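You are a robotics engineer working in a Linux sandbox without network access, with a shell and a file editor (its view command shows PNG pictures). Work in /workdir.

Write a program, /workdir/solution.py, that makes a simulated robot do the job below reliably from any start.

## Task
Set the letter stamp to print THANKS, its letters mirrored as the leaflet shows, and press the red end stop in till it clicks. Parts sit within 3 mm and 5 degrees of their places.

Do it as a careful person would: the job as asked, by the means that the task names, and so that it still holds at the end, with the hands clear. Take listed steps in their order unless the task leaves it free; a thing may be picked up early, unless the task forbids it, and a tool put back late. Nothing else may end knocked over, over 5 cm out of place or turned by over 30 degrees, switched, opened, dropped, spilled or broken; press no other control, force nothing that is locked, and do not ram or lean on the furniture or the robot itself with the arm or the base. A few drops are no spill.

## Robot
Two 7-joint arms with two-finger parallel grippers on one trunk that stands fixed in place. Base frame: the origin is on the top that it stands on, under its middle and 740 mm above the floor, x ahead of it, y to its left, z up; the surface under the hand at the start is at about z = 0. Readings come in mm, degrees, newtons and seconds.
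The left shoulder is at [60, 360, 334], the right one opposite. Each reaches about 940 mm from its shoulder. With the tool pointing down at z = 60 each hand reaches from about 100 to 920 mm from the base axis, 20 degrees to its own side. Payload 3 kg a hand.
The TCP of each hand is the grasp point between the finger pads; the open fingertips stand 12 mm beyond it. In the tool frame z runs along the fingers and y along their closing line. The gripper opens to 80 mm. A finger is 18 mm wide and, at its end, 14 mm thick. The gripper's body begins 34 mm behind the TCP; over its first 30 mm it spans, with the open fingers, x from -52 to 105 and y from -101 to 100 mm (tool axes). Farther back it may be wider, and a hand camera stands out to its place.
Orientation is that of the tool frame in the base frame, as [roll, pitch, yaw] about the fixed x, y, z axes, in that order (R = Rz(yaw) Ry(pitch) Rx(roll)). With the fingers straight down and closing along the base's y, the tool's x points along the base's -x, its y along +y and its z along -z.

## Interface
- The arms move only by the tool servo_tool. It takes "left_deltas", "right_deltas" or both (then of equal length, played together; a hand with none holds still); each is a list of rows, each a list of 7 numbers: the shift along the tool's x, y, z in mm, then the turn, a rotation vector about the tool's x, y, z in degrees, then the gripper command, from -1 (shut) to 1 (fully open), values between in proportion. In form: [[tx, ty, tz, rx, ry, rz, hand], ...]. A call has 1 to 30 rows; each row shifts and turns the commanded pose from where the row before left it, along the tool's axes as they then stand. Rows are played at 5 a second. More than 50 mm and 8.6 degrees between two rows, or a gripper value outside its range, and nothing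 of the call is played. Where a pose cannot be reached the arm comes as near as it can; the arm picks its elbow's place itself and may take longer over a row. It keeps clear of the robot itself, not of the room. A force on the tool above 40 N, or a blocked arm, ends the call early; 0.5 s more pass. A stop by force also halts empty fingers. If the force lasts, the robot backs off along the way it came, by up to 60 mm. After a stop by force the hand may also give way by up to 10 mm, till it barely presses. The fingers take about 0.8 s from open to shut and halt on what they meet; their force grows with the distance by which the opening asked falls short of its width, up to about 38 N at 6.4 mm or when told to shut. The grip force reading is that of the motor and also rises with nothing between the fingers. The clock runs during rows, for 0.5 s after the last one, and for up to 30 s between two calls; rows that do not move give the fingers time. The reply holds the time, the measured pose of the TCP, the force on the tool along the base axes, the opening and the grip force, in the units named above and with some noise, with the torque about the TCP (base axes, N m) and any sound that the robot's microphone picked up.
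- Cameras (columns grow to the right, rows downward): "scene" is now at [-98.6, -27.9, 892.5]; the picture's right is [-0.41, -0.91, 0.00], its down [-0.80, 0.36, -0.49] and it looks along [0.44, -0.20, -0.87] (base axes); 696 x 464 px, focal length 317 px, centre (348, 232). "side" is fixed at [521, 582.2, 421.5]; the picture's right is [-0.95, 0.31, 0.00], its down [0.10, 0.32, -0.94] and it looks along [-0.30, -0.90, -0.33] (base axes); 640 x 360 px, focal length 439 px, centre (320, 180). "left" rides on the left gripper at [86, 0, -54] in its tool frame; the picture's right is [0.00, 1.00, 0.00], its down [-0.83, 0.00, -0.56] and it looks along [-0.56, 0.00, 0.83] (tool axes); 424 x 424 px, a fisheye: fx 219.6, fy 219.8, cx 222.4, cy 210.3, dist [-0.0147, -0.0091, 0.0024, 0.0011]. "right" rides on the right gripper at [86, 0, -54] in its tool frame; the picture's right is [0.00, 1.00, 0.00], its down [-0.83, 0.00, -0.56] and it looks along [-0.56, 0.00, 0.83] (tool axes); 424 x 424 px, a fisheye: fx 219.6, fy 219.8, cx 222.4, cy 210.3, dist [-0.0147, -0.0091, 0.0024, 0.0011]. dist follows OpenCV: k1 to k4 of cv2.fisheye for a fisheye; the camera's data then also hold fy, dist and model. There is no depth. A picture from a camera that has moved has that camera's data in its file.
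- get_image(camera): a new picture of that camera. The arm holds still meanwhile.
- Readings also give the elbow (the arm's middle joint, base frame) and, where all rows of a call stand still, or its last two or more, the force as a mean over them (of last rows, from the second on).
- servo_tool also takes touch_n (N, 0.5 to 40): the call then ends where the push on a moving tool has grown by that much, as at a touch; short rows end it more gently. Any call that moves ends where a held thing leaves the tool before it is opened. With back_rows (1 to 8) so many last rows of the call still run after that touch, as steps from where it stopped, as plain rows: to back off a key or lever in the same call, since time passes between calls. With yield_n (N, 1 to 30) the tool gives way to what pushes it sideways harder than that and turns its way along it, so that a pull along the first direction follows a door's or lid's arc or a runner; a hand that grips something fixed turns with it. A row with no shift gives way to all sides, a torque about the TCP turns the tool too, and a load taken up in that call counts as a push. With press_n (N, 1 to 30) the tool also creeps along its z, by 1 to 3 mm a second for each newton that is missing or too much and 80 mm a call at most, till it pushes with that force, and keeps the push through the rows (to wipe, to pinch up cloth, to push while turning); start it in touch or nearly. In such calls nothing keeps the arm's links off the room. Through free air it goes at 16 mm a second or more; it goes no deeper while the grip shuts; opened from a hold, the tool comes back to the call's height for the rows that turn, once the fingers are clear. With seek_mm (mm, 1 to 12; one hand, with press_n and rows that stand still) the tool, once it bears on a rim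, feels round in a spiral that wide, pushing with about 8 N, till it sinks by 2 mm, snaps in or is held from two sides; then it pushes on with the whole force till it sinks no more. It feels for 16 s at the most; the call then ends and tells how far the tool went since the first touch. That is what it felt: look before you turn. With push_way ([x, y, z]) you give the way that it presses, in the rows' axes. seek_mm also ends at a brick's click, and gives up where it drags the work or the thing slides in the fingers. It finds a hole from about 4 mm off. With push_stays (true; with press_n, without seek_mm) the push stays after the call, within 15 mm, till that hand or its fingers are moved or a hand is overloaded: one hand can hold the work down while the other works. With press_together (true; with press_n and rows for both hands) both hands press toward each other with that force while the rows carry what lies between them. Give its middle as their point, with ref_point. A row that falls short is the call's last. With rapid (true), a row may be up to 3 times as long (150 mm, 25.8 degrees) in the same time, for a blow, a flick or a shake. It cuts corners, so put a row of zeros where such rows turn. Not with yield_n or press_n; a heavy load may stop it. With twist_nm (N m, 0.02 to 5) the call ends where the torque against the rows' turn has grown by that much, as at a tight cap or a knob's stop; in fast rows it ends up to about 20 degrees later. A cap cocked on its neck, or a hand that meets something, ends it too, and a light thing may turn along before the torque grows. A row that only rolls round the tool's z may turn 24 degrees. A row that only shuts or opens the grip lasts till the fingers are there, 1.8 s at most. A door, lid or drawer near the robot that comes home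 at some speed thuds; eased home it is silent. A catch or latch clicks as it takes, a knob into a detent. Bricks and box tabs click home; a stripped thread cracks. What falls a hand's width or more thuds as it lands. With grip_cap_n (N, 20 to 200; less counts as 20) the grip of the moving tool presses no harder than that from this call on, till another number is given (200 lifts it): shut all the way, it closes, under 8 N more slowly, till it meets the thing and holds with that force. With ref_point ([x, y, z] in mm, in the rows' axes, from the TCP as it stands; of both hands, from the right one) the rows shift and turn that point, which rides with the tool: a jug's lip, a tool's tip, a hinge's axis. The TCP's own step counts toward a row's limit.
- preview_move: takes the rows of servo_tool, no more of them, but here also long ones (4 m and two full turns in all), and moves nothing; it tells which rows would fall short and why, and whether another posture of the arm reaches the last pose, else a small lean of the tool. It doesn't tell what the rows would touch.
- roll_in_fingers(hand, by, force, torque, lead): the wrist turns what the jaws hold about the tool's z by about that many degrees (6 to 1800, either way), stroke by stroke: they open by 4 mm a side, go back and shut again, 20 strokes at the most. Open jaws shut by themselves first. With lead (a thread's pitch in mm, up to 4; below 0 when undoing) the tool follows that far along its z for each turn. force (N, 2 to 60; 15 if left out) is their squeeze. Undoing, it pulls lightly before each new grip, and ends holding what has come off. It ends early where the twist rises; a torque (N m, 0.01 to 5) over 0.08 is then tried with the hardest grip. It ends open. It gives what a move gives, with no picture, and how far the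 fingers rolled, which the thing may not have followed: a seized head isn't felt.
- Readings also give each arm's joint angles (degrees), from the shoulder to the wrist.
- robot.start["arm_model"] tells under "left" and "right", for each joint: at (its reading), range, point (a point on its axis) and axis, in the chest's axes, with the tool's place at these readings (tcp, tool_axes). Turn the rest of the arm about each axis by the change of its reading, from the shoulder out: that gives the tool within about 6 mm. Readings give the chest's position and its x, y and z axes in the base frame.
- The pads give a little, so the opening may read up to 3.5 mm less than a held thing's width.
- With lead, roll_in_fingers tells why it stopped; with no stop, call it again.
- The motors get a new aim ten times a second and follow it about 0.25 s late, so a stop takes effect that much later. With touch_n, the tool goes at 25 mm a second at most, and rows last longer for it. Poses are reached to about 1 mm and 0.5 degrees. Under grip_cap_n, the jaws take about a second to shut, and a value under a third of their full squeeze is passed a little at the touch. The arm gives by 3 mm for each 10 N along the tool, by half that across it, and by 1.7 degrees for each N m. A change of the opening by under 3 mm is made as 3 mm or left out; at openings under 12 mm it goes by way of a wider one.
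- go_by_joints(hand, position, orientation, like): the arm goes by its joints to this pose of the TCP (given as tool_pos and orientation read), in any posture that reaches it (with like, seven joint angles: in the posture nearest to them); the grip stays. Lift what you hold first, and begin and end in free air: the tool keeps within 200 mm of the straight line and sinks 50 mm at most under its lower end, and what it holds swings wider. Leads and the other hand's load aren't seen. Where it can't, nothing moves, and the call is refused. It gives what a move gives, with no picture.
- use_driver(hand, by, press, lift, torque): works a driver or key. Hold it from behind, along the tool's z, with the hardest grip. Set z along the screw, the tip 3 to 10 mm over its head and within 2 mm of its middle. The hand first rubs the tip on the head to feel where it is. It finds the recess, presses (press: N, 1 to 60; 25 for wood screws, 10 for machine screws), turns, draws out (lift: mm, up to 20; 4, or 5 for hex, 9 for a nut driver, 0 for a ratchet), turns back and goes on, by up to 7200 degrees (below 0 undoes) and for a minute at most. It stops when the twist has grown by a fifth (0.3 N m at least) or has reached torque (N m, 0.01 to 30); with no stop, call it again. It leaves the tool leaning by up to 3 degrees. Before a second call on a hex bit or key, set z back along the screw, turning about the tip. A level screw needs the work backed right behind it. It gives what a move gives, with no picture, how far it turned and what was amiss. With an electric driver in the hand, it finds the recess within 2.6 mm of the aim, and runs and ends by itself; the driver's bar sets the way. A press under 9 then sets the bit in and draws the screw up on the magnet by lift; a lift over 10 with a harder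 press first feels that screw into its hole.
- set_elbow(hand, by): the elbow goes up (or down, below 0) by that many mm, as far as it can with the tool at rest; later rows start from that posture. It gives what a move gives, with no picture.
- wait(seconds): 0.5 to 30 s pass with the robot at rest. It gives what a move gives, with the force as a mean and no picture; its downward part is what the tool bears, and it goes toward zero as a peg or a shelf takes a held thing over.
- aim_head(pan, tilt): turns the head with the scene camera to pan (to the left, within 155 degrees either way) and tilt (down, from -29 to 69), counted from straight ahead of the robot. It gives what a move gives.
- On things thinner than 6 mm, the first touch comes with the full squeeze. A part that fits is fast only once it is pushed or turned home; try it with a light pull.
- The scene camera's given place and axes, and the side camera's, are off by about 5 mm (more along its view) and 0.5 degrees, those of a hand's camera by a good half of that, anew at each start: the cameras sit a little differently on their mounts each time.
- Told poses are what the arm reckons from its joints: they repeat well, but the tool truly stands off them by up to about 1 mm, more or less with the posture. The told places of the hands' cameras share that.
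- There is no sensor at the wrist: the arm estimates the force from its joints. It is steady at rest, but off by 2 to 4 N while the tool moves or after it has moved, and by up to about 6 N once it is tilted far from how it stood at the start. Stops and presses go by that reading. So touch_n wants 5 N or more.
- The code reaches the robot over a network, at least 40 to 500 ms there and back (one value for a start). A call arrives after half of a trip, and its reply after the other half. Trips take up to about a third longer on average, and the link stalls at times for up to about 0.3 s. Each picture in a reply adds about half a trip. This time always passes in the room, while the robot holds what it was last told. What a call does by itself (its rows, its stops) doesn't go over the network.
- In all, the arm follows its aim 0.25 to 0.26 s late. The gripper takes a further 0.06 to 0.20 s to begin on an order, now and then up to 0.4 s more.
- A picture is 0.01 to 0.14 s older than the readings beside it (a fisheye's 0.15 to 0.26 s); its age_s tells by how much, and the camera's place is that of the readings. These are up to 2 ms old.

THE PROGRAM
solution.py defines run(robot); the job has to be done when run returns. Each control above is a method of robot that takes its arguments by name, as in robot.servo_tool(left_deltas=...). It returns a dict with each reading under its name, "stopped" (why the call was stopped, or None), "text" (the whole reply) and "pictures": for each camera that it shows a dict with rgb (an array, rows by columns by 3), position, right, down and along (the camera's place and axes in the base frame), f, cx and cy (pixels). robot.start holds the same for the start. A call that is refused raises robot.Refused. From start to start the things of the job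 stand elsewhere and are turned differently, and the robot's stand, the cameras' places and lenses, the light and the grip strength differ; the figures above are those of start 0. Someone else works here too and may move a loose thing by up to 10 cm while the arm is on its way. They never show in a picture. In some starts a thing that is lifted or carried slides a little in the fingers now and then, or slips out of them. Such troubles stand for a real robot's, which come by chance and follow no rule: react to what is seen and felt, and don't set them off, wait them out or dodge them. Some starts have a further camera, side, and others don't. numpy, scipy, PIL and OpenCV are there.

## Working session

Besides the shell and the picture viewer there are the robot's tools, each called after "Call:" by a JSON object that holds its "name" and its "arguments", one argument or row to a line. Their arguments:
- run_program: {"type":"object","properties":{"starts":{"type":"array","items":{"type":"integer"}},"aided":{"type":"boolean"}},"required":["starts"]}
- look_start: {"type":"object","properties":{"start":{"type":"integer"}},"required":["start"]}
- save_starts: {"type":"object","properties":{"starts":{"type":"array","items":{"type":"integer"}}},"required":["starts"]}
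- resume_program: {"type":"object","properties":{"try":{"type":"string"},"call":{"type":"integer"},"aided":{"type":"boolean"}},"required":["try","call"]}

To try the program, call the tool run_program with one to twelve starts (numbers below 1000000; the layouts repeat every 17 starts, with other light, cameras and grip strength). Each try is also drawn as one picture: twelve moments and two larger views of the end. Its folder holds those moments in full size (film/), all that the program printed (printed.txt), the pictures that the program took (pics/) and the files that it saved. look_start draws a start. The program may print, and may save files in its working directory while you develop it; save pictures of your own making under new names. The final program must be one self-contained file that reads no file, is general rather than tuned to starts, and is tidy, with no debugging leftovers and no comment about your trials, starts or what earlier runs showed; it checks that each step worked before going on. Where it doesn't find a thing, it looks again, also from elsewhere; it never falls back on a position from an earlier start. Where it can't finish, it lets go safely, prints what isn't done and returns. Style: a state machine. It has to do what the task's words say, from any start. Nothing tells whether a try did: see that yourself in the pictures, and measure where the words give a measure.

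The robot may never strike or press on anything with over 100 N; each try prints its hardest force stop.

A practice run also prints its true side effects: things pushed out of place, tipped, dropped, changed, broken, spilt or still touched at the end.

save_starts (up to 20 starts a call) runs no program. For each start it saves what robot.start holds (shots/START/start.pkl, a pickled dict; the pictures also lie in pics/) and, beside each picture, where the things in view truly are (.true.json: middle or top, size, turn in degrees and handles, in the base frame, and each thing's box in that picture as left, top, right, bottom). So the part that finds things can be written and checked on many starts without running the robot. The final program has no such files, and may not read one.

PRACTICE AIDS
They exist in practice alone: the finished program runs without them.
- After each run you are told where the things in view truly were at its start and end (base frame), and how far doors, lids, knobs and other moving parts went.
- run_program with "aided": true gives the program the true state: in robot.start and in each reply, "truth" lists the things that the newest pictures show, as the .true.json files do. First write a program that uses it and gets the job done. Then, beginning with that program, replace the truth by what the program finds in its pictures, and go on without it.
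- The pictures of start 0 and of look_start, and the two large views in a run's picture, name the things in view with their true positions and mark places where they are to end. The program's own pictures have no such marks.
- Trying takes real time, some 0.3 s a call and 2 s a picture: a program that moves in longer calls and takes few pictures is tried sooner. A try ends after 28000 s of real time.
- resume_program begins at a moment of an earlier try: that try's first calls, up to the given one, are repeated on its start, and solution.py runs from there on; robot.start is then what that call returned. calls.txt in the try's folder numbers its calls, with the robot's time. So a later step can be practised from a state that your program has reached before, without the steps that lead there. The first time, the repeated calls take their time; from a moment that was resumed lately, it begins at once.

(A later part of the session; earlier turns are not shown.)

```bash
cd /workdir && ls dev src && grep -n "int(last > 1)" -B25 -A12 src/50_arm.py; grep -n "for _, way in ways" -B30 -A10 src/50_arm.py
```

```text
dev:
base.py
bound13.pkl
build.sh
calib.py
calib2.py
calib3.py
cam.py
data.py
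e1.py
e2.py
e3.py
e4_tail.py
ed.py
final_v10.py
final_v9.py
hooks.py
kin.py
mont.py
mounts.pkl
prev13.pkl
showviews.py
src_v10
src_v11
src_v2
src_v3
src_v4
src_v5
src_v6
src_v7
src_v8
src_v9
t1.py
t10.py
t11.py
t12.py
t13.py
t14.py
t15.py
t16.py
t17.py
t18.py
t19.py
t2.py
t20.py
t21.py
t22.py
t23.py
t24.py
t25.py
t26.py
t27.py
t28.py
t29.py
t3.py
t30.py
t31.py
t32.py
t33.py
t34.py
t35.py
t36.py
t37.py
t38.py
t39.py
t4.py
t40.py
t41.py
t42.py
t43.py
t44.py
t45.py
t46.py
t47.py
t48.py
t49.py
t5.py
t50.py
t51.py
t52.py
t53.py
t54.py
t55.py
t56.py
t57.py
t58.py
t59.py
t6.py
t60.py
t61.py
t62.py
t63.py
t64.py
t65.py
t66.py
t67.py
t68.py
t7.py
t8.py
t9.py

src:
10_geometry.py
20_kit.py
30_robot.py
40_view.py
45_find.py
50_arm.py
60_scene.py
70_plan.py
80_job.py
```

```bash
cd /workdir && grep -n "last > 1\|for _, way in" -r src; cat dev/build.sh; wc -l src/*.py solution.py
```

```text
src/30_robot.py:254:        for _, way in ways:
src/30_robot.py:287:                tree += [branch + [steps[last]]] * int(last > 1)
#!/bin/sh
# build.sh [final]
cd /workdir
cat src/*.py > solution.py
[ "$1" = final ] || cat dev/hooks.py >> solution.py
python3 -m py_compile solution.py && wc -l solution.py
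   144 src/10_geometry.py
   105 src/20_kit.py
   309 src/30_robot.py
   151 src/40_view.py
   283 src/45_find.py
   203 src/50_arm.py
   204 src/60_scene.py
   267 src/70_plan.py
   494 src/80_job.py
  2160 solution.py
  4320 total
```

```bash
cd /workdir && cat src/60_scene.py
```

```text
# ---------------------------------------------------------------- what is where

SURE, LIKELY = 0.85, 0.72  # correlations from which a match is believed, alone and with a reason


def is_red(view, point):
    return view.sample(view.pixels(point + level_shifts(4, 4)), view.crimson).mean() > 0.5


class Scene:
    """What is known of the table and of the things on it."""

    def __init__(self):
        self.bench = None  # the stamp's frame, turned so that y leads away from the robot
        self.stamp = None
        self.leaflet = None
        self.parts = {name: Part(name) for name in WIDTHS}
        self.wanted = [self.parts[name] for name in (*WORD, STOP)]
        self.spares = [part for part in self.parts.values() if part not in self.wanted]
        self.row = []  # the parts that are set, in their order
        self.strays = []  # points at which something lies that has not been made out

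    def fixtures(self, pad=2.0):
        return ([box.moved(self.bench, pad) for box in (HOLDER, *CRADLE, PEG_PLATE)]
                + [box.moved(self.leaflet, 4 * pad) for box in LEAFLET])

    def obstacles(self, without=()):
        boxes = [] if self.bench is None else [box.moved(self.bench) for box in ROOM]
        if self.leaflet is None:
            return boxes + [Box((400, 1500), (-1500, 1500), (0, 275)),
                            Box((150, 1500), (-1500, 1500), (0, 140))]
        boxes += [part.bounds.moved(part.pose, 2.0) for part in self.parts.values()
                  if part.pose is not None and part not in without]
        boxes += [Box((-16, 16), (-16, 16), (0, 26), shift(x, y), 6) for x, y, _ in self.strays]
        return boxes + self.fixtures()

    def blockers(self, without=None):
        """What may stand between a camera and a part that is off the table."""
        return [part.bounds.moved(part.pose) for part in self.row if part is not without]

    def in_slot(self, pose):
        x, y, z = carry(inverse(self.stamp), pose[:3, 3])
        return abs(x) < ROW_END and abs(y) < 4 and RIM - 4 < z < RIM + 14

    def slack(self, part):
        """How far a part in the slot stands short of its place."""
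        return max(0.0, -(inverse(self.stamp @ part.place()) @ part.pose)[0, 3])

    def in_place(self, part, pose):
        return pose is not None and np.less(apart(pose, self.stamp @ part.place()), (3, 5)).all()

    def on_table(self):
        return [part for part in self.parts.values()
                if part.pose is not None and part.pose[2, 3] < 25]

    def note_homes(self):
        for spare in self.spares:
            standing = spare.pose is not None and not spare.has_fallen(spare.pose)
            spare.home = spare.pose if standing else None

    def to_do(self):
        """The parts that are yet to be set, then the spare letters that are to be put back."""
        return self.wanted[len(self.row):] + [part for part in self.spares if part.upset()]

    def missing(self):
        return [part for part in self.to_do() if part.pose is None]

    def row_before(self, part):
        """The boxes of the row as it will stand when it is a part's turn."""
        return [other.bounds.moved(self.stamp @ other.place(), 2.0)
                for other in self.wanted[:self.wanted.index(part)]]

    def follow_stamp(self, view, blockers=()):
        """Fit the stamp, which has some play in its cradle, anew; tells if it was made out."""
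        for slack, reaches in ((1, (4, 2.5, 1.5)), (4, (9, 6, 4, 2.5, 1.5))):
            stamp, share = fit_holder(view, self.stamp, (slack, slack, 0.4, 0, 0, 0.3 * slack),
                                      reaches, [*self.blockers(), *blockers])
            if share > 0.65:
                stamp = level(*stamp[:2, 3], heading_of(stamp))
                for part in self.parts.values():
                    if part.pose is not None and self.in_slot(part.pose):
                        part.pose = stamp @ inverse(self.stamp) @ part.pose
                self.stamp = stamp
                return True
        return False

    def notice(self, view):
        """Take in what a picture shows on the table."""
        fixtures = self.fixtures() + [box.moved(np.eye(4), 3.0) for box in self.blockers()]
        spots = find_spots(view, self.bench, fixtures)

        def in_plain_view(point):
            around = point + lattice((-14, 14), (-14, 14), [0])
            return (np.linalg.norm(point[:2] - view.eye[:2]) < view.eye[2]
                    and view.shows(farther(view.eye, around), fixtures).all())

        def near(point, points):
            return any(np.linalg.norm(point[:2] - other[:2]) < 24 for other in points)

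        for part in self.on_table():
            if in_plain_view(part.pose[:3, 3]) and not near(part.pose[:3, 3], spots):
                part.pose = None
        for spot in spots:
            there = [part for part in self.on_table() if near(spot, [part.pose[:3, 3]])]
            if any(1.2 * part.seen_from < np.linalg.norm(spot - view.eye) for part in there):
                continue
            match = self.identify(view, spot, there)
            if match is None:
                for part in there:
                    self.find_again(view, part)
            elif match.part not in self.row:
                for part in self.on_table():
                    if apart(part.pose, match.pose)[0] < 14:
                        part.pose = None
                match.part.seen(match.pose, view.eye)
        self.strays = [stray for stray in self.strays
                       if not in_plain_view(stray) and not near(stray, spots)] + list(spots)
        known = [part.pose[:3, 3] for part in self.on_table()]
        self.strays = [stray for stray in self.strays if not near(stray, known)]

    def identify(self, view, spot, there):
        """The part at a spot, where the parts `there` are thought to be; None if not made out.

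        The rests of a fallen part look alike from the side, so it is judged from above alone.
        A fallen block is taken for the one that was there, or else for the first that is missing.
        """
        fixtures, above = self.fixtures(), unit(view.eye - spot)[2] > 0.85
        if is_red(view, spot):
            fallen = [self.parts[STOP]]
        else:
            guesses = [(part, level(*spot[:2], yaw, HALF_HEIGHT))
                       for part in self.parts.values() if part.name != STOP
                       for yaw in range(0, 360 // len(part.twins), 10)]
            matches = recognise(view, guesses, level_shifts(9, 1.5), fixtures)
            best = max((refine(view, match, np.eye(4), ON_LEVEL, fixtures) for match in matches[:4]
                        if match.score >= matches[0].score - 0.1), key=lambda match: match.score)
            rival = max(match.score for match in matches if match.part is not best.part)
            if best.score > min(SURE, max(LIKELY, rival + 0.12)):
                return best
            fallen = [part for part in there + self.missing() if part.name != STOP]
            above &= np.linalg.norm(view.eye - spot) < 265
        best = find_fallen(view, fallen[0], spot, fixtures) if above and fallen else None
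        return best if best and best.score > (SURE if best.part.name == STOP else LIKELY) else None

    def find_again(self, view, part):
        """Look for a part about where and how it is thought to rest."""
        if part.name == STOP and self.in_slot(part.pose):
            if is_red(view, carry(part.pose, (0, 0, HALF_HEIGHT))):
                part.seen(part.pose, view.eye)
            return
        blockers = self.blockers(part) + (self.fixtures() if part.pose[2, 3] < 25 else [])
        by_face = part.name != STOP and unit(carry(inverse(part.pose), view.eye))[2] > 0.45
        here = shift(*part.pose[:3, 3])
        poses = [part.pose]
        if part.has_fallen(part.pose):
            poses = [part.resting(part.pose @ turn("z", roll)) for roll in range(0, 360, 90)]
        guesses = [(part, here @ turn("z", yaw) @ inverse(here) @ pose)
                   for pose in poses for yaw in range(-15, 16, 5)]
        match = recognise(view, guesses, level_shifts(6, 1.0), blockers, by_face)[0]
        match = refine(view, match, np.eye(4), ON_LEVEL, blockers, by_face)
        if match.score > (SURE if part.name == STOP else LIKELY):
            part.seen(match.pose, view.eye)

    def find_in_slot(self, view, part, short_by=0.0):
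        """Look for a part in the slot, about so far short of its place."""
        place, blockers = self.stamp @ part.place() @ shift(-short_by), self.blockers(part)
        if part.name == STOP:
            return place if is_red(view, carry(place, (0, 0, HALF_HEIGHT + 2))) else None
        shifts = lattice(span(-12, 3, 1), [0], [0]) @ place[:3, :3].T
        guesses = [(part, place @ turn("z", yaw)) for yaw in range(0, 360 // len(part.twins), 180)]
        best = max((refine(view, match, place, (2, 0.5, 1, 1, 1, 1), blockers)
                    for match in recognise(view, guesses, shifts, blockers)),
                   key=lambda match: match.score + 0.01 * (apart(match.pose, place)[1] < 90))
        return best.pose if best.score > LIKELY else None

    def follow_row(self, view):
        """Find the parts of the row anew, which may have slid back; returns those not seen."""
        unseen, slack = [], 0.0
        for part in self.row:
            poses = (self.find_in_slot(view, part, slack + more) for more in (0, 14, 28, 42))
            pose = next((pose for pose in poses if pose is not None), None)
            if pose is None:
                unseen.append(part)
            else:
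                part.pose = pose
                slack = self.slack(part)
        return unseen

    def find_lost(self, view, unseen):
        """A rough pose for something that lies on the holder, or on the unseen parts of the row."""
        known = [part.bounds.moved(part.pose, 2.0) for part in self.parts.values()
                 if part.pose is not None]
        point = find_on_holder(view, self.stamp, known)
        if point is not None:
            backs = [carry(inverse(self.stamp), box.corners())[:, 0].min() for box in known
                     if self.in_slot(box.pose)]
            x = min(point[0], min(backs, default=np.inf) - PAD_CORNERS.max(0)[0] - 2)
            return self.stamp @ shift(x, 0, RIM + HALF_HEIGHT)
        if unseen:
            x = np.mean([part.place()[0, 3] for part in unseen])
            return self.stamp @ shift(x, 0, SLOT_FLOOR + 2 * HALF_HEIGHT + TYPE_FACE)
        return None
```

```bash
cd /workdir && sed -n 175,309p src/30_robot.py
```

```text
        return np.minimum(np.min(room, 0) - self.LINK_MARGIN, np.min(from_stand, 0))

    def room(self, joints, points):
        tools = link_frames(self.side, joints)[:, 6]
        height = (tools[:, 2, :3] @ points.T).min(1) + tools[:, 2, 3]
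        return np.min([self.arm_room(joints), self.hand_room(tools, points), height], 0)

    def posture(self, tools, near, lenient=False):
        """The best posture for the first tool pose from which the others can be reached too.

        Returns the posture and its cost, or None. Unless lenient, it keeps something in reserve.
        """
        options = cost = None
        for tool in tools:
            joints = postures(self.side, tool, 3 if lenient else 6)
            if len(joints):
                room = self.arm_room(joints) + 3 * lenient
                spare = np.minimum(joints - JOINT_LOW, JOINT_HIGH - joints)
                strain = (np.maximum(25 - spare, 0) ** 2).sum(1) / 5 + 2 * np.maximum(25 - room, 0)
                joints, strain = joints[room > 0], strain[room > 0]
            if not len(joints):
                return None
            if options is None:
                options, last = joints, joints
                cost = strain + 0.5 * np.linalg.norm(joints - near, axis=1)
                cost += 0.4 * np.abs(joints[:, [0, 2, 4]]).sum(1)
            else:
                change = np.linalg.norm(last[:, None] - joints, axis=2)
                nearest = change.argmin(1)
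                cost = cost + np.where(change.min(1) < 40, strain[nearest], np.inf)
                last = joints[nearest]
        best = cost.argmin()
        return (options[best], cost[best]) if np.isfinite(cost[best]) else None


class Router:
    """Finds postures from a start to a goal with free straight joint moves between them."""

    LIFTS = (0, 12, 25, 40, 60, 85)
    LEAN_BACK = np.array([0, -1, 0, 0, 0, 0, 0])  # raises the hand

    def __init__(self, space, start, goal, points, margin):
        self.space, self.points, self.margin = space, points, margin
        self.start, self.goal = self.ends = np.array([start, goal])
        self.room_at_ends = space.room(self.ends, points)

    def clear(self, joints):
        """Which postures keep the margin, or near a tighter end as much of it as they can."""
        away = np.linalg.norm(joints[:, None] - self.ends, axis=2)
        needed = np.minimum(self.margin, (self.room_at_ends - 1.5 + 0.3 * away).min(1))
        return self.space.room(joints, self.points) >= needed

    @staticmethod
    def steps(a, b):
        return np.linspace(a, b, int(np.abs(np.subtract(b, a)) @ SWEEP / 14) + 2)

    def free(self, a, b):
        steps = self.steps(a, b)
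        return all(self.clear(steps[k::4]).all() for k in range(min(4, len(steps))))

    def _stops(self, share):
        """Clear postures at a share of the way, at various heights, each after its height."""
        side, guide = self.space.side, self.start + share * (self.goal - self.start)
        tool = link_frames(side, guide)[6]
        tool[:3, 3] = [1 - share, share] @ link_frames(side, self.ends)[:, 6, :3, 3]
        joints = np.array([posture_near(side, shift(z=lift) @ tool, guide) for lift in self.LIFTS]
                          + [guide + lean * self.LEAN_BACK for lean in (0, 3, 6)])
        joints = joints[self.clear(joints) & (np.abs(joints - guide).max(1) < 35)]
        return zip(link_frames(side, joints)[:, 6, 2, 3], joints)

    def lowest(self):
        """A fairly straight way that rises no higher than it has to, or None."""
        if self.room_at_ends.min() < 2:
            return None
        ways = [(0, [self.start])]
        for stops in [*map(self._stops, span(0, 1, 0.25)), [(0, self.goal)]]:
            longer = (next(((cost + height, way + [joints]) for cost, way in ways
                            if self.free(way[-1], joints)), None) for height, joints in stops)
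            ways = sorted(filter(None, longer), key=lambda option: option[0])
        for _, way in ways:
            return [joints for joints in way[1:-1]
                    if np.abs(joints - self.ends).max(1).min() > 2] + [self.goal]
        return None

    def shortest(self):
        """A way in few moves, or None."""
        start, goal = self.ends
        if self.free(start, goal):
            return [goal]
        for lean in (2, 4, 7, 11, 16):
            middle = (start + goal) / 2 + lean * self.LEAN_BACK
            if self.free(start, middle) and self.free(middle, goal):
                return [middle, goal]
        path = self._search()
        if path is None:
            return None
        short = [0]
        while short[-1] < len(path) - 1:
            here = short[-1]
            short.append(next(k for k in range(len(path) - 1, here, -1)
                              if k == here + 1 or self.free(path[here], path[k])))
        return [path[k] for k in short[1:]]

    def _grow(self, tree, aim):
        """Add a branch that leads toward a posture as far as is free; tells if it got there."""
        tips = np.array([branch[-1] for branch in tree])
        branch = tree[((tips - aim) ** 2 @ SWEEP).argmin()]
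        steps = self.steps(branch[-1], aim)
        for k in range(1, len(steps), 10):
            clear = self.clear(steps[k:k + 10])
            if not clear.all():
                last = (k + clear.argmin() - 1) * 3 // 4
                tree += [branch + [steps[last]]] * int(last > 1)
                return False
        tree.append(branch + [aim])
        return True

    def _search(self):
        """Grow a tree of postures from each end, toward ever bolder detours, till they meet."""
        random = np.random.default_rng(0)
        trees = [[[self.start]], [[self.goal]]]
        for attempt in range(1500):
            grown, other = sorted(trees, key=len, reverse=attempt % 6 == 5)
            if random.random() < 0.3:
                aim = grown[random.integers(len(grown))][-1] + random.normal(0, 100, 7) / SWEEP
            else:
                aim = (self.start + random.random() * (self.goal - self.start)
                       + random.normal(12 * self.LEAN_BACK, min(70, 5 + attempt / 4)))
            size = len(grown)
            self._grow(grown, np.clip(aim, JOINT_LOW + 6, JOINT_HIGH - 6))
            if len(grown) > size and self._grow(other, grown[-1][-1]):
                return trees[0][-1] + trees[1][-1][-2::-1]
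        return None
```

```bash
cd /workdir && cat src/80_job.py
```

```text
# ---------------------------------------------------------------- the job

class State(Enum):
    CALIBRATE = auto()
    FIND_STAMP = auto()
    SURVEY = auto()
    CHOOSE = auto()
    SEARCH = auto()
    REVIEW = auto()
    FETCH = auto()
    APPROACH = auto()
    GRIP = auto()
    CARRY = auto()
    SET_DOWN = auto()
    AIM = auto()
    LOWER = auto()
    CLOSE_UP = auto()
    CHECK_ROW = auto()
    PRESS = auto()
    CHECK_SPARES = auto()
    INSPECT = auto()
    RECOVER = auto()
    LAY_DOWN = auto()
    WITHDRAW = auto()
    DONE = auto()


class Job:
    """The state machine: each state is a method that returns the next state."""

    MOST_SETBACKS = 30
    MOST_DEAD_ENDS = 5
    MOST_RETREATS = 4
    MOST_ROUNDS = 150
    MOST_STEPS = 2000
    TOUCH = 10.0
    HARDEST_PRESS = 32.0
    SLOT_DEPTH = RIM - SLOT_FLOOR
    SHORT_OF_ROW = (4, 7, 13)  # how far from the row a letter goes into the slot, from try to try
    SEARCH_HEIGHTS = (260, 220, 300)
    # Places for the camera: in the base frame to find the stamp, then in the bench's frame.
    FIRST_LOOKOUTS = ((290, -100), (290, -30), (330, 120), (200, -150), (300, 300))
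    SURVEY_LOOKOUTS = ((-200, -30), (0, -30), (200, -30))
    MORE_LOOKOUTS = ((0, -200), (200, -170), (-200, -190), (-200, 130), (0, 90), (200, 90),
                     (280, 0), (-320, 0), (-380, -230), (-300, 280), (280, 260))

    def __init__(self, robot):
        self.scene = Scene()
        self.hands = Hands(robot, self.scene)
        self.plan = None
        self.hold = None  # the tool's pose in the frame of the part that it holds
        self.way_out = None  # a clear pose straight back from where the hand is at work
        self.last_seen = None  # where a part that has gone missing was last
        self.rounds = 0  # how often the next step has been chosen
        self.setbacks = 0
        self.searches = 0  # how often the next part has been sought in vain
        self.approaches = 0  # how often the way down to it has proved too narrow
        self.dead_ends = 0  # how often no plan has been left
        self.misses = 0  # how often the part in hand has not gone into the slot
        self.retreats = 0  # how often the hand has set out to put it back on the table
        self.mishap = False  # whether the holder may have been disturbed since it was last seen
        self.falls = 0  # how often a part has slipped out
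        self.falls_checked = 0  # and how many of these the spare letters have been seen after
        self.clicked = False
        self.faults = ["the stamp is not inspected"]

    def run(self):
        state = State.CALIBRATE
        for _ in range(self.MOST_STEPS):
            try:
                state = getattr(self, state.name.lower())()
            except Setback as setback:
                print(f"{state.name}: {setback}")
                self.setbacks += 1
                self.mishap |= state not in (State.CHOOSE, State.APPROACH, State.GRIP)
                state = State.DONE if state is State.WITHDRAW else State.RECOVER
            if state in (State.FIND_STAMP, State.CHOOSE) and self.hopeless:
                state = State.WITHDRAW
            if state is State.DONE:
                break
        faults = [f"the {part.title} is not in its place" for part in self.scene.to_do()]
        faults += [] if self.clicked else ["the end stop has not clicked"]
        if faults or self.faults:
            print(f"Not done: {'; '.join(faults or self.faults)}.")
        else:
            print(f"Done: the stamp is set to {WORD} and its end stop has clicked.")

    @property
    def hopeless(self):
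        return (self.rounds > self.MOST_ROUNDS or self.setbacks > self.MOST_SETBACKS
                or self.dead_ends > self.MOST_DEAD_ENDS)

    @property
    def arm(self):
        return self.hands.working

    @property
    def load(self):
        """The box of the part in hand, in the tool's frame."""
        return self.plan.part.bounds.moved(inverse(self.hold))

    def look_at_table(self, point, height):
        view = self.hands.look_from((*point[:2], height))
        if view:
            self.scene.notice(view)
        return view

    def look_closely(self, point):
        """Look at a point of the table from above, or from beside it where there is no room."""
        inward = unit(self.scene.bench[:3, 3] - point)
        for aside, height in ((0, 170), (0, 240), (70, 170), (70, 240)):
            if self.look_at_table(point + aside * inward, height):
                break

    def out_of_reach(self, part):
        """The setback that no plan is left; poses that have failed get another chance."""
        self.dead_ends += 1
        for arm in self.hands.arms.values():
            arm.shunned.clear()
        return Setback(f"no hand reaches the {part.title}")

    def check_hold(self):
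        if not self.arm.holding:
            raise Setback(f"the {self.plan.part.title} has slipped out")

    def in_slot_by(self, x, y, z):
        """The tool's pose that has the part in hand so far from its place."""
        return self.scene.stamp @ shift(x, y, z) @ self.plan.part.place() @ self.hold

    def height_in_slot(self, tool):
        """How far the part in hand is above the slot's floor with the tool at a pose."""
        return (tool @ inverse(self.hold))[2, 3] - SLOT_FLOOR - HALF_HEIGHT

    def hover(self):
        """Bring the hand over the part that is to be picked."""
        self.hands.work_with(self.plan.side)
        self.arm.open_to(self.plan.pick.opening)
        self.hands.travel(self.arm, self.plan.pick.posture)

    def leave(self):
        """Back out of where the hand is at work."""
        self.arm.go(self.way_out, speed=60)
        self.way_out = None

    def let_go(self):
        self.arm.open_to(self.plan.put.opening)
        self.hold = None
        self.leave()

    # -- the states

    def calibrate(self):
        for arm in self.hands.arms.values():
            for _ in range(3):
                mount, share = find_mount(arm.picture(), arm.gap)
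                if share > 0.6:
                    arm.mount = mount
                    break
        self.arm.go(shift(z=max(0, 360 - self.arm.tool[2, 3])) @ self.arm.aim)
        return State.FIND_STAMP

    def find_stamp(self):
        scene, views = self.scene, []
        for x, y in self.FIRST_LOOKOUTS:
            scene.bench = None
            view = self.hands.look_from((x, y, 430), headings=(180, 210, 150))
            if not view:
                continue
            views.append(view)
            bench, score = find_holder(views, ((120, 620), (-700, 600)))
            if score < 0.6:
                continue
            scene.bench = bench if bench[0, 1] > 0 else bench @ turn("z", 180)
            view = self.hands.look_from((*bench[:2, 3], 400))
            if not view:
                continue
            views.append(view)
            bench, share = fit_holder(view, scene.bench, (5, 5, 0, 0, 0, 3), (5, 3, 2, 1.5))
            leaflet, score = find_leaflet(views, bench)
            if share > 0.7 and score > 0.5:
                scene.bench, scene.stamp = bench, orient_holder(view, bench)
                scene.leaflet = leaflet
                return State.SURVEY
        raise Setback("the holder and the leaflet were not found")

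    def survey(self):
        for x, y in self.SURVEY_LOOKOUTS:
            self.look_at_table(carry(self.scene.bench, (x, y, 0)), 290)
        return State.CHOOSE

    def choose(self):
        scene = self.scene
        self.rounds += 1
        if self.falls == 0:
            scene.note_homes()
        if self.mishap:
            return State.REVIEW
        if scene.row == scene.wanted and not self.clicked:
            return State.PRESS
        if not scene.to_do():
            return State.INSPECT if self.falls_checked == self.falls else State.CHECK_SPARES
        part = scene.to_do()[0]
        if part.pose is None:
            return State.SEARCH if self.searches < len(self.SEARCH_HEIGHTS) else State.WITHDRAW
        self.plan = plan_for(self.hands, part)
        if self.plan is None:
            self.last_seen, part.pose = part.pose[:3, 3], None
            scene.strays.append(self.last_seen)
            raise self.out_of_reach(part)
        return State.APPROACH

    def search(self):
        """Look at whatever has not been made out yet, then from ever more places."""
        scene, part = self.scene, self.scene.to_do()[0]
        lookouts = [carry(scene.bench, (x, y, 0))
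                    for x, y in self.SURVEY_LOOKOUTS + self.MORE_LOOKOUTS]
        if self.last_seen is not None:
            lookouts = sorted([self.last_seen, *lookouts],
                              key=lambda point: np.linalg.norm(point - self.last_seen))
        height, visited = self.SEARCH_HEIGHTS[self.searches], []
        self.searches += 1
        while part.pose is None:
            strays = [stray for stray in scene.strays
                      if all(np.linalg.norm(stray - point) > 25 for point in visited)]
            if strays:
                visited.append(min(strays, key=lambda p: np.linalg.norm(p - self.arm.tool[:3, 3])))
                self.look_closely(visited[-1])
            elif lookouts:
                self.look_at_table(lookouts.pop(0), height)
            else:
                raise Setback(f"the {part.title} was not found")
        self.searches = 0
        return State.CHOOSE

    def review(self):
        """After a mishap, see how the row sits and whether a lost part lies on the holder."""
        scene, self.mishap = self.scene, False
        view = self.look_at_table(scene.stamp[:3, 3], 240)
        if not view or not scene.follow_stamp(view):
            return State.CHOOSE
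        unseen = scene.follow_row(view)
        if scene.row and not scene.in_place(scene.row[-1], scene.row[-1].pose):
            scene.row.pop()
        lost = scene.find_lost(view, unseen) if scene.missing() else None
        if lost is None:
            return State.CHOOSE
        self.plan = Planner(self.hands, scene.missing()[0]).off_the_holder(lost)
        return State.FETCH if self.plan else State.CHOOSE

    def fetch(self):
        """Go for a part that lies anyhow on the holder; it is looked at once it is on the table."""
        self.hover()
        return State.GRIP

    def approach(self):
        """Hover over the part, and see that it still lies there and the way down is free."""
        scene, plan, part = self.scene, self.plan, self.plan.part
        self.hover()
        view = self.arm.look()
        self.last_seen, part.seen_from = plan.pose[:3, 3], np.inf
        scene.notice(view)
        if part.pose is not None and part.seen_from == np.inf:
            scene.find_again(view, part)
        if part.pose is None or part.seen_from == np.inf:
            if part.pose is not None:
                self.arm.shunned.append(plan.pick.hover)
            part.pose = None
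            scene.notice(view)
            return State.CHOOSE
        pose = min(part.likenesses(part.pose), key=lambda pose: apart(pose, plan.pose)[1])
        distance, angle = apart(pose, plan.pose)
        pick = distance < 10 and angle < 15 and Planner(self.hands, part).station(
            plan.side, pose, plan.grip, self.arm.joints, leeway=min(3, 1 + self.approaches / 2))
        if not pick:
            self.approaches += 1
            return State.CHOOSE
        self.plan, self.approaches = plan._replace(pose=pose, pick=pick), 0
        return State.GRIP

    def grip(self):
        arm, part, pick = self.arm, self.plan.part, self.plan.pick
        arm.open_to(pick.opening)
        self.way_out = pick.hover
        arm.go(pick.low, speed=70)
        arm.go(pick.tool, speed=25, touch=self.TOUCH)
        arm.open_to(0)
        widest = self.plan.grip.width + 3 if self.plan.rest is None else pick.opening - 2
        if not min(WIDTHS.values()) - 4 < arm.gap < widest:
            raise Setback(f"the fingers missed the {part.title}")
        hold = inverse(self.plan.pose) @ arm.tool
        self.hold = hold @ shift(y=inverse(hold)[1, 3])  # the fingers centre the part
        part.pose, self.misses, self.retreats = None, 0, 0
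        arm.go(pick.low, speed=60)
        return State.CARRY

    def carry(self):
        """Take the part over, as low as may be so that it does not fall far if it slips out."""
        arm, put, load = self.arm, self.plan.put, [self.load]
        self.check_hold()
        route = self.hands.router(arm, posture_near(arm.side, put.low, put.posture), load).lowest()
        if route is None and self.way_out is not None:
            self.leave()
        self.way_out = None
        if route is None or not all(map(arm.swing, route)):
            self.hands.travel(arm, put.posture, load)
        self.check_hold()
        return State.AIM if self.plan.rest is None else State.SET_DOWN

    def set_down(self):
        arm, put = self.arm, self.plan.put
        self.way_out = put.hover
        arm.go(put.low, speed=70)
        arm.move(put.tool, speed=15, touch=self.TOUCH)
        self.check_hold()
        self.let_go()
        self.last_seen = self.plan.rest[:3, 3]
        self.scene.strays.append(self.last_seen)
        self.scene.notice(arm.look())
        return State.CHOOSE

    def aim(self):
        """Over the slot, see how the part sits in the fingers and where the slot is."""
        arm, plan = self.arm, self.plan
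        view = arm.look()
        self.check_hold()
        hold = find_hold(view, plan.part, arm.tool, self.hold)
        if hold is None:
            raise Setback(f"the {plan.part.title} is not seen between the fingers")
        self.hold = hold
        self.scene.follow_stamp(view, [self.load.moved(arm.tool, 1.0)])
        put = Planner(self.hands, plan.part).station(
            plan.side, self.scene.stamp @ plan.part.place(), plan.grip._replace(hold=hold),
            arm.joints, leeway=1.0)
        if put is None or apart(put.tool, plan.put.tool)[1] > 15:
            raise Setback(f"the {plan.part.title} has slid too far in the fingers")
        self.plan = plan._replace(put=put)
        return State.LOWER

    def lower(self):
        """Lower the part into the slot: a letter short of its place, the stop's peg in its hole."""
        arm, part, row = self.arm, self.plan.part, self.scene.row
        pads = carry(self.hold, PAD_CORNERS)
        over_rim = self.SLOT_DEPTH + 2.5
        lowest = max(0.5, self.SLOT_DEPTH - HALF_HEIGHT + 1 - pads[:, 2].min())
        if part.name == STOP:
            x, last_x = -2.5, 0
        else:
            x = -self.SHORT_OF_ROW[self.misses] - max(0, pads[:, 0].max() - part.width / 2)
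            x -= self.scene.slack(row[-1]) if row else 0
            x = last_x = max(x, part.width / 2 - ROW_END - part.place()[0, 3])
        self.way_out = self.in_slot_by(x, 0, LOW_LIFT)
        self.hands.sounds.clear()
        arm.go(self.in_slot_by(x, 0, 36), speed=40)
        arm.take_bearings()
        if not arm.move(self.in_slot_by(x, 0, over_rim), speed=20, touch=self.TOUCH):
            if last_x != x:
                arm.move(self.in_slot_by(last_x, 0, over_rim), speed=5, touch=self.TOUCH)
            arm.move(self.in_slot_by(last_x, 0, lowest), speed=8, touch=self.TOUCH)
        self.check_hold()
        if lowest + 2.5 < self.height_in_slot(arm.tool) < over_rim + 1:
            arm.seek(self.TOUCH, 2 + self.misses)
            self.check_hold()
        if self.height_in_slot(arm.tool) > self.SLOT_DEPTH - 3.5:
            self.leave()
            self.misses += 1
            if self.misses < len(self.SHORT_OF_ROW):
                return State.AIM
            raise Setback(f"the {part.title} does not go into the slot")
        if part.name != STOP:
            return State.CLOSE_UP
        part.pose = arm.tool @ inverse(self.hold)
        self.let_go()
        return State.CHECK_ROW

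    def close_up(self):
        """Slide the letter up to the row, with the pads kept behind its front."""
        arm, part = self.arm, self.plan.part
        overhang = carry(self.hold, PAD_CORNERS)[:, 0].max() - part.width / 2 + 1
        if overhang > 0:
            pose, back = arm.tool @ inverse(self.hold), -(overhang + 1.5) * self.scene.stamp[:3, 0]
            arm.open_to(self.plan.put.opening)
            arm.go(shift(*back) @ arm.aim, speed=10)
            arm.open_to(0)
            self.check_hold()
            self.hold = inverse(pose) @ arm.tool
        height = self.height_in_slot(arm.aim)
        arm.move(self.in_slot_by(0, 0, height), speed=5, touch=self.TOUCH)
        self.way_out = shift(z=LOW_LIFT - height) @ arm.aim
        part.pose = arm.tool @ inverse(self.hold)
        self.let_go()
        return State.CHECK_ROW

    def check_row(self):
        scene, part = self.scene, self.plan.part
        view = self.arm.look()
        scene.follow_stamp(view)
        self.last_seen, part.pose = part.pose[:3, 3], scene.find_in_slot(view, part)
        if not scene.in_place(part, part.pose):
            raise Setback(f"the {part.title} is not seen in its place")
        scene.row.append(part)
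        print(f"The {part.title} is in the slot.")
        return State.CHOOSE

    def press(self):
        """Press the stop down with the shut fingers, harder and harder till it clicks."""
        scene, stop = self.scene, self.scene.parts[STOP]
        self.plan = Planner(self.hands, stop).pressing()
        if self.plan is None:
            raise self.out_of_reach(stop)
        self.hover()
        arm = self.arm
        scene.follow_stamp(arm.look())
        arm.open_to(0)

        def fingertips_at(height):
            return scene.stamp @ shift(z=height) @ stop.place() @ self.plan.grip.hold

        self.way_out = fingertips_at(LOW_LIFT)
        arm.go(fingertips_at(14), speed=25, touch=self.TOUCH, rest=2)
        unloaded = arm.force[2]
        for height in [9, 5, *range(2, -20, -2)]:
            stopped = arm.move(fingertips_at(height), speed=6, rest=2)
            push, proud = arm.force[2] - unloaded, arm.tool[2, 3] - fingertips_at(0)[2, 3]
            self.clicked = proud < 2.5 and self.hands.heard("snap", "click")
            if stopped or (self.clicked and push > 10) or push > (
                    self.HARDEST_PRESS if proud < 8 else 15):
                break
        self.leave()
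        if not self.clicked:
            if proud > 2.5:
                scene.row.pop().pose[2, 3] += proud
            raise Setback(f"the end stop stands {proud:.0f} mm proud and has not clicked")
        return State.CHOOSE

    def check_spares(self):
        """See whether a falling part has upset a spare letter."""
        self.falls_checked = self.falls
        for spare in self.scene.spares:
            if spare.home is not None:
                spare.seen_from = np.inf
                self.look_at_table(spare.home[:3, 3], 220)
        return State.CHOOSE

    def inspect(self):
        """See from above that every part sits in its place."""
        scene, doubted = self.scene, self.scene.wanted
        for x in (0, 40, -40):
            view = doubted and self.hands.look_from(carry(scene.stamp, (x, 0, 240)))
            if view and scene.follow_stamp(view):
                doubted = [part for part in doubted
                           if not scene.in_place(part, scene.find_in_slot(view, part))]
        self.faults = [f"the {part.title} is not seen in its place" for part in doubted]
        return State.WITHDRAW

    def recover(self):
        """Back away, and have a part that is still in the fingers set down on the table."""
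        arm = self.arm
        if self.hold is not None and not arm.holding:
            self.hold, self.last_seen = None, arm.tool[:3, 3]
            self.falls += 1
        if self.hold is None and arm.holding:
            arm.open_to(arm.gap + 8)
        way_out, self.way_out = self.way_out, None
        if way_out is not None:
            arm.move(way_out, touch=20)
        if self.hold is None:
            return State.FIND_STAMP if self.scene.leaflet is None else State.CHOOSE
        self.retreats += 1
        plan, tilt = self.plan, tilt_of(self.plan.pick.tool)
        put, rest = next(Planner(self.hands, plan.part).places(
            arm.side, plan.grip, tilt, tilt, arm.tool[:3, 3], arm.joints), (None, None))
        if put is None or self.retreats > self.MOST_RETREATS:
            return State.LAY_DOWN
        self.plan = plan._replace(put=put, rest=rest)
        return State.CARRY

    def lay_down(self):
        """With no way to a free place, lower the part gently onto whatever is under it."""
        arm = self.arm
        self.way_out = arm.aim
        arm.move(shift(z=-arm.aim[2, 3]) @ arm.aim, speed=25, touch=self.TOUCH)
        self.last_seen, self.mishap = arm.tool[:3, 3], True
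        self.let_go()
        return State.CHOOSE

    def withdraw(self):
        """Take the hand clear of the table's things."""
        if self.scene.bench is not None:
            self.hands.travel(self.arm, PARKED)
        return State.DONE


def run(robot):
    Job(robot).run()
```

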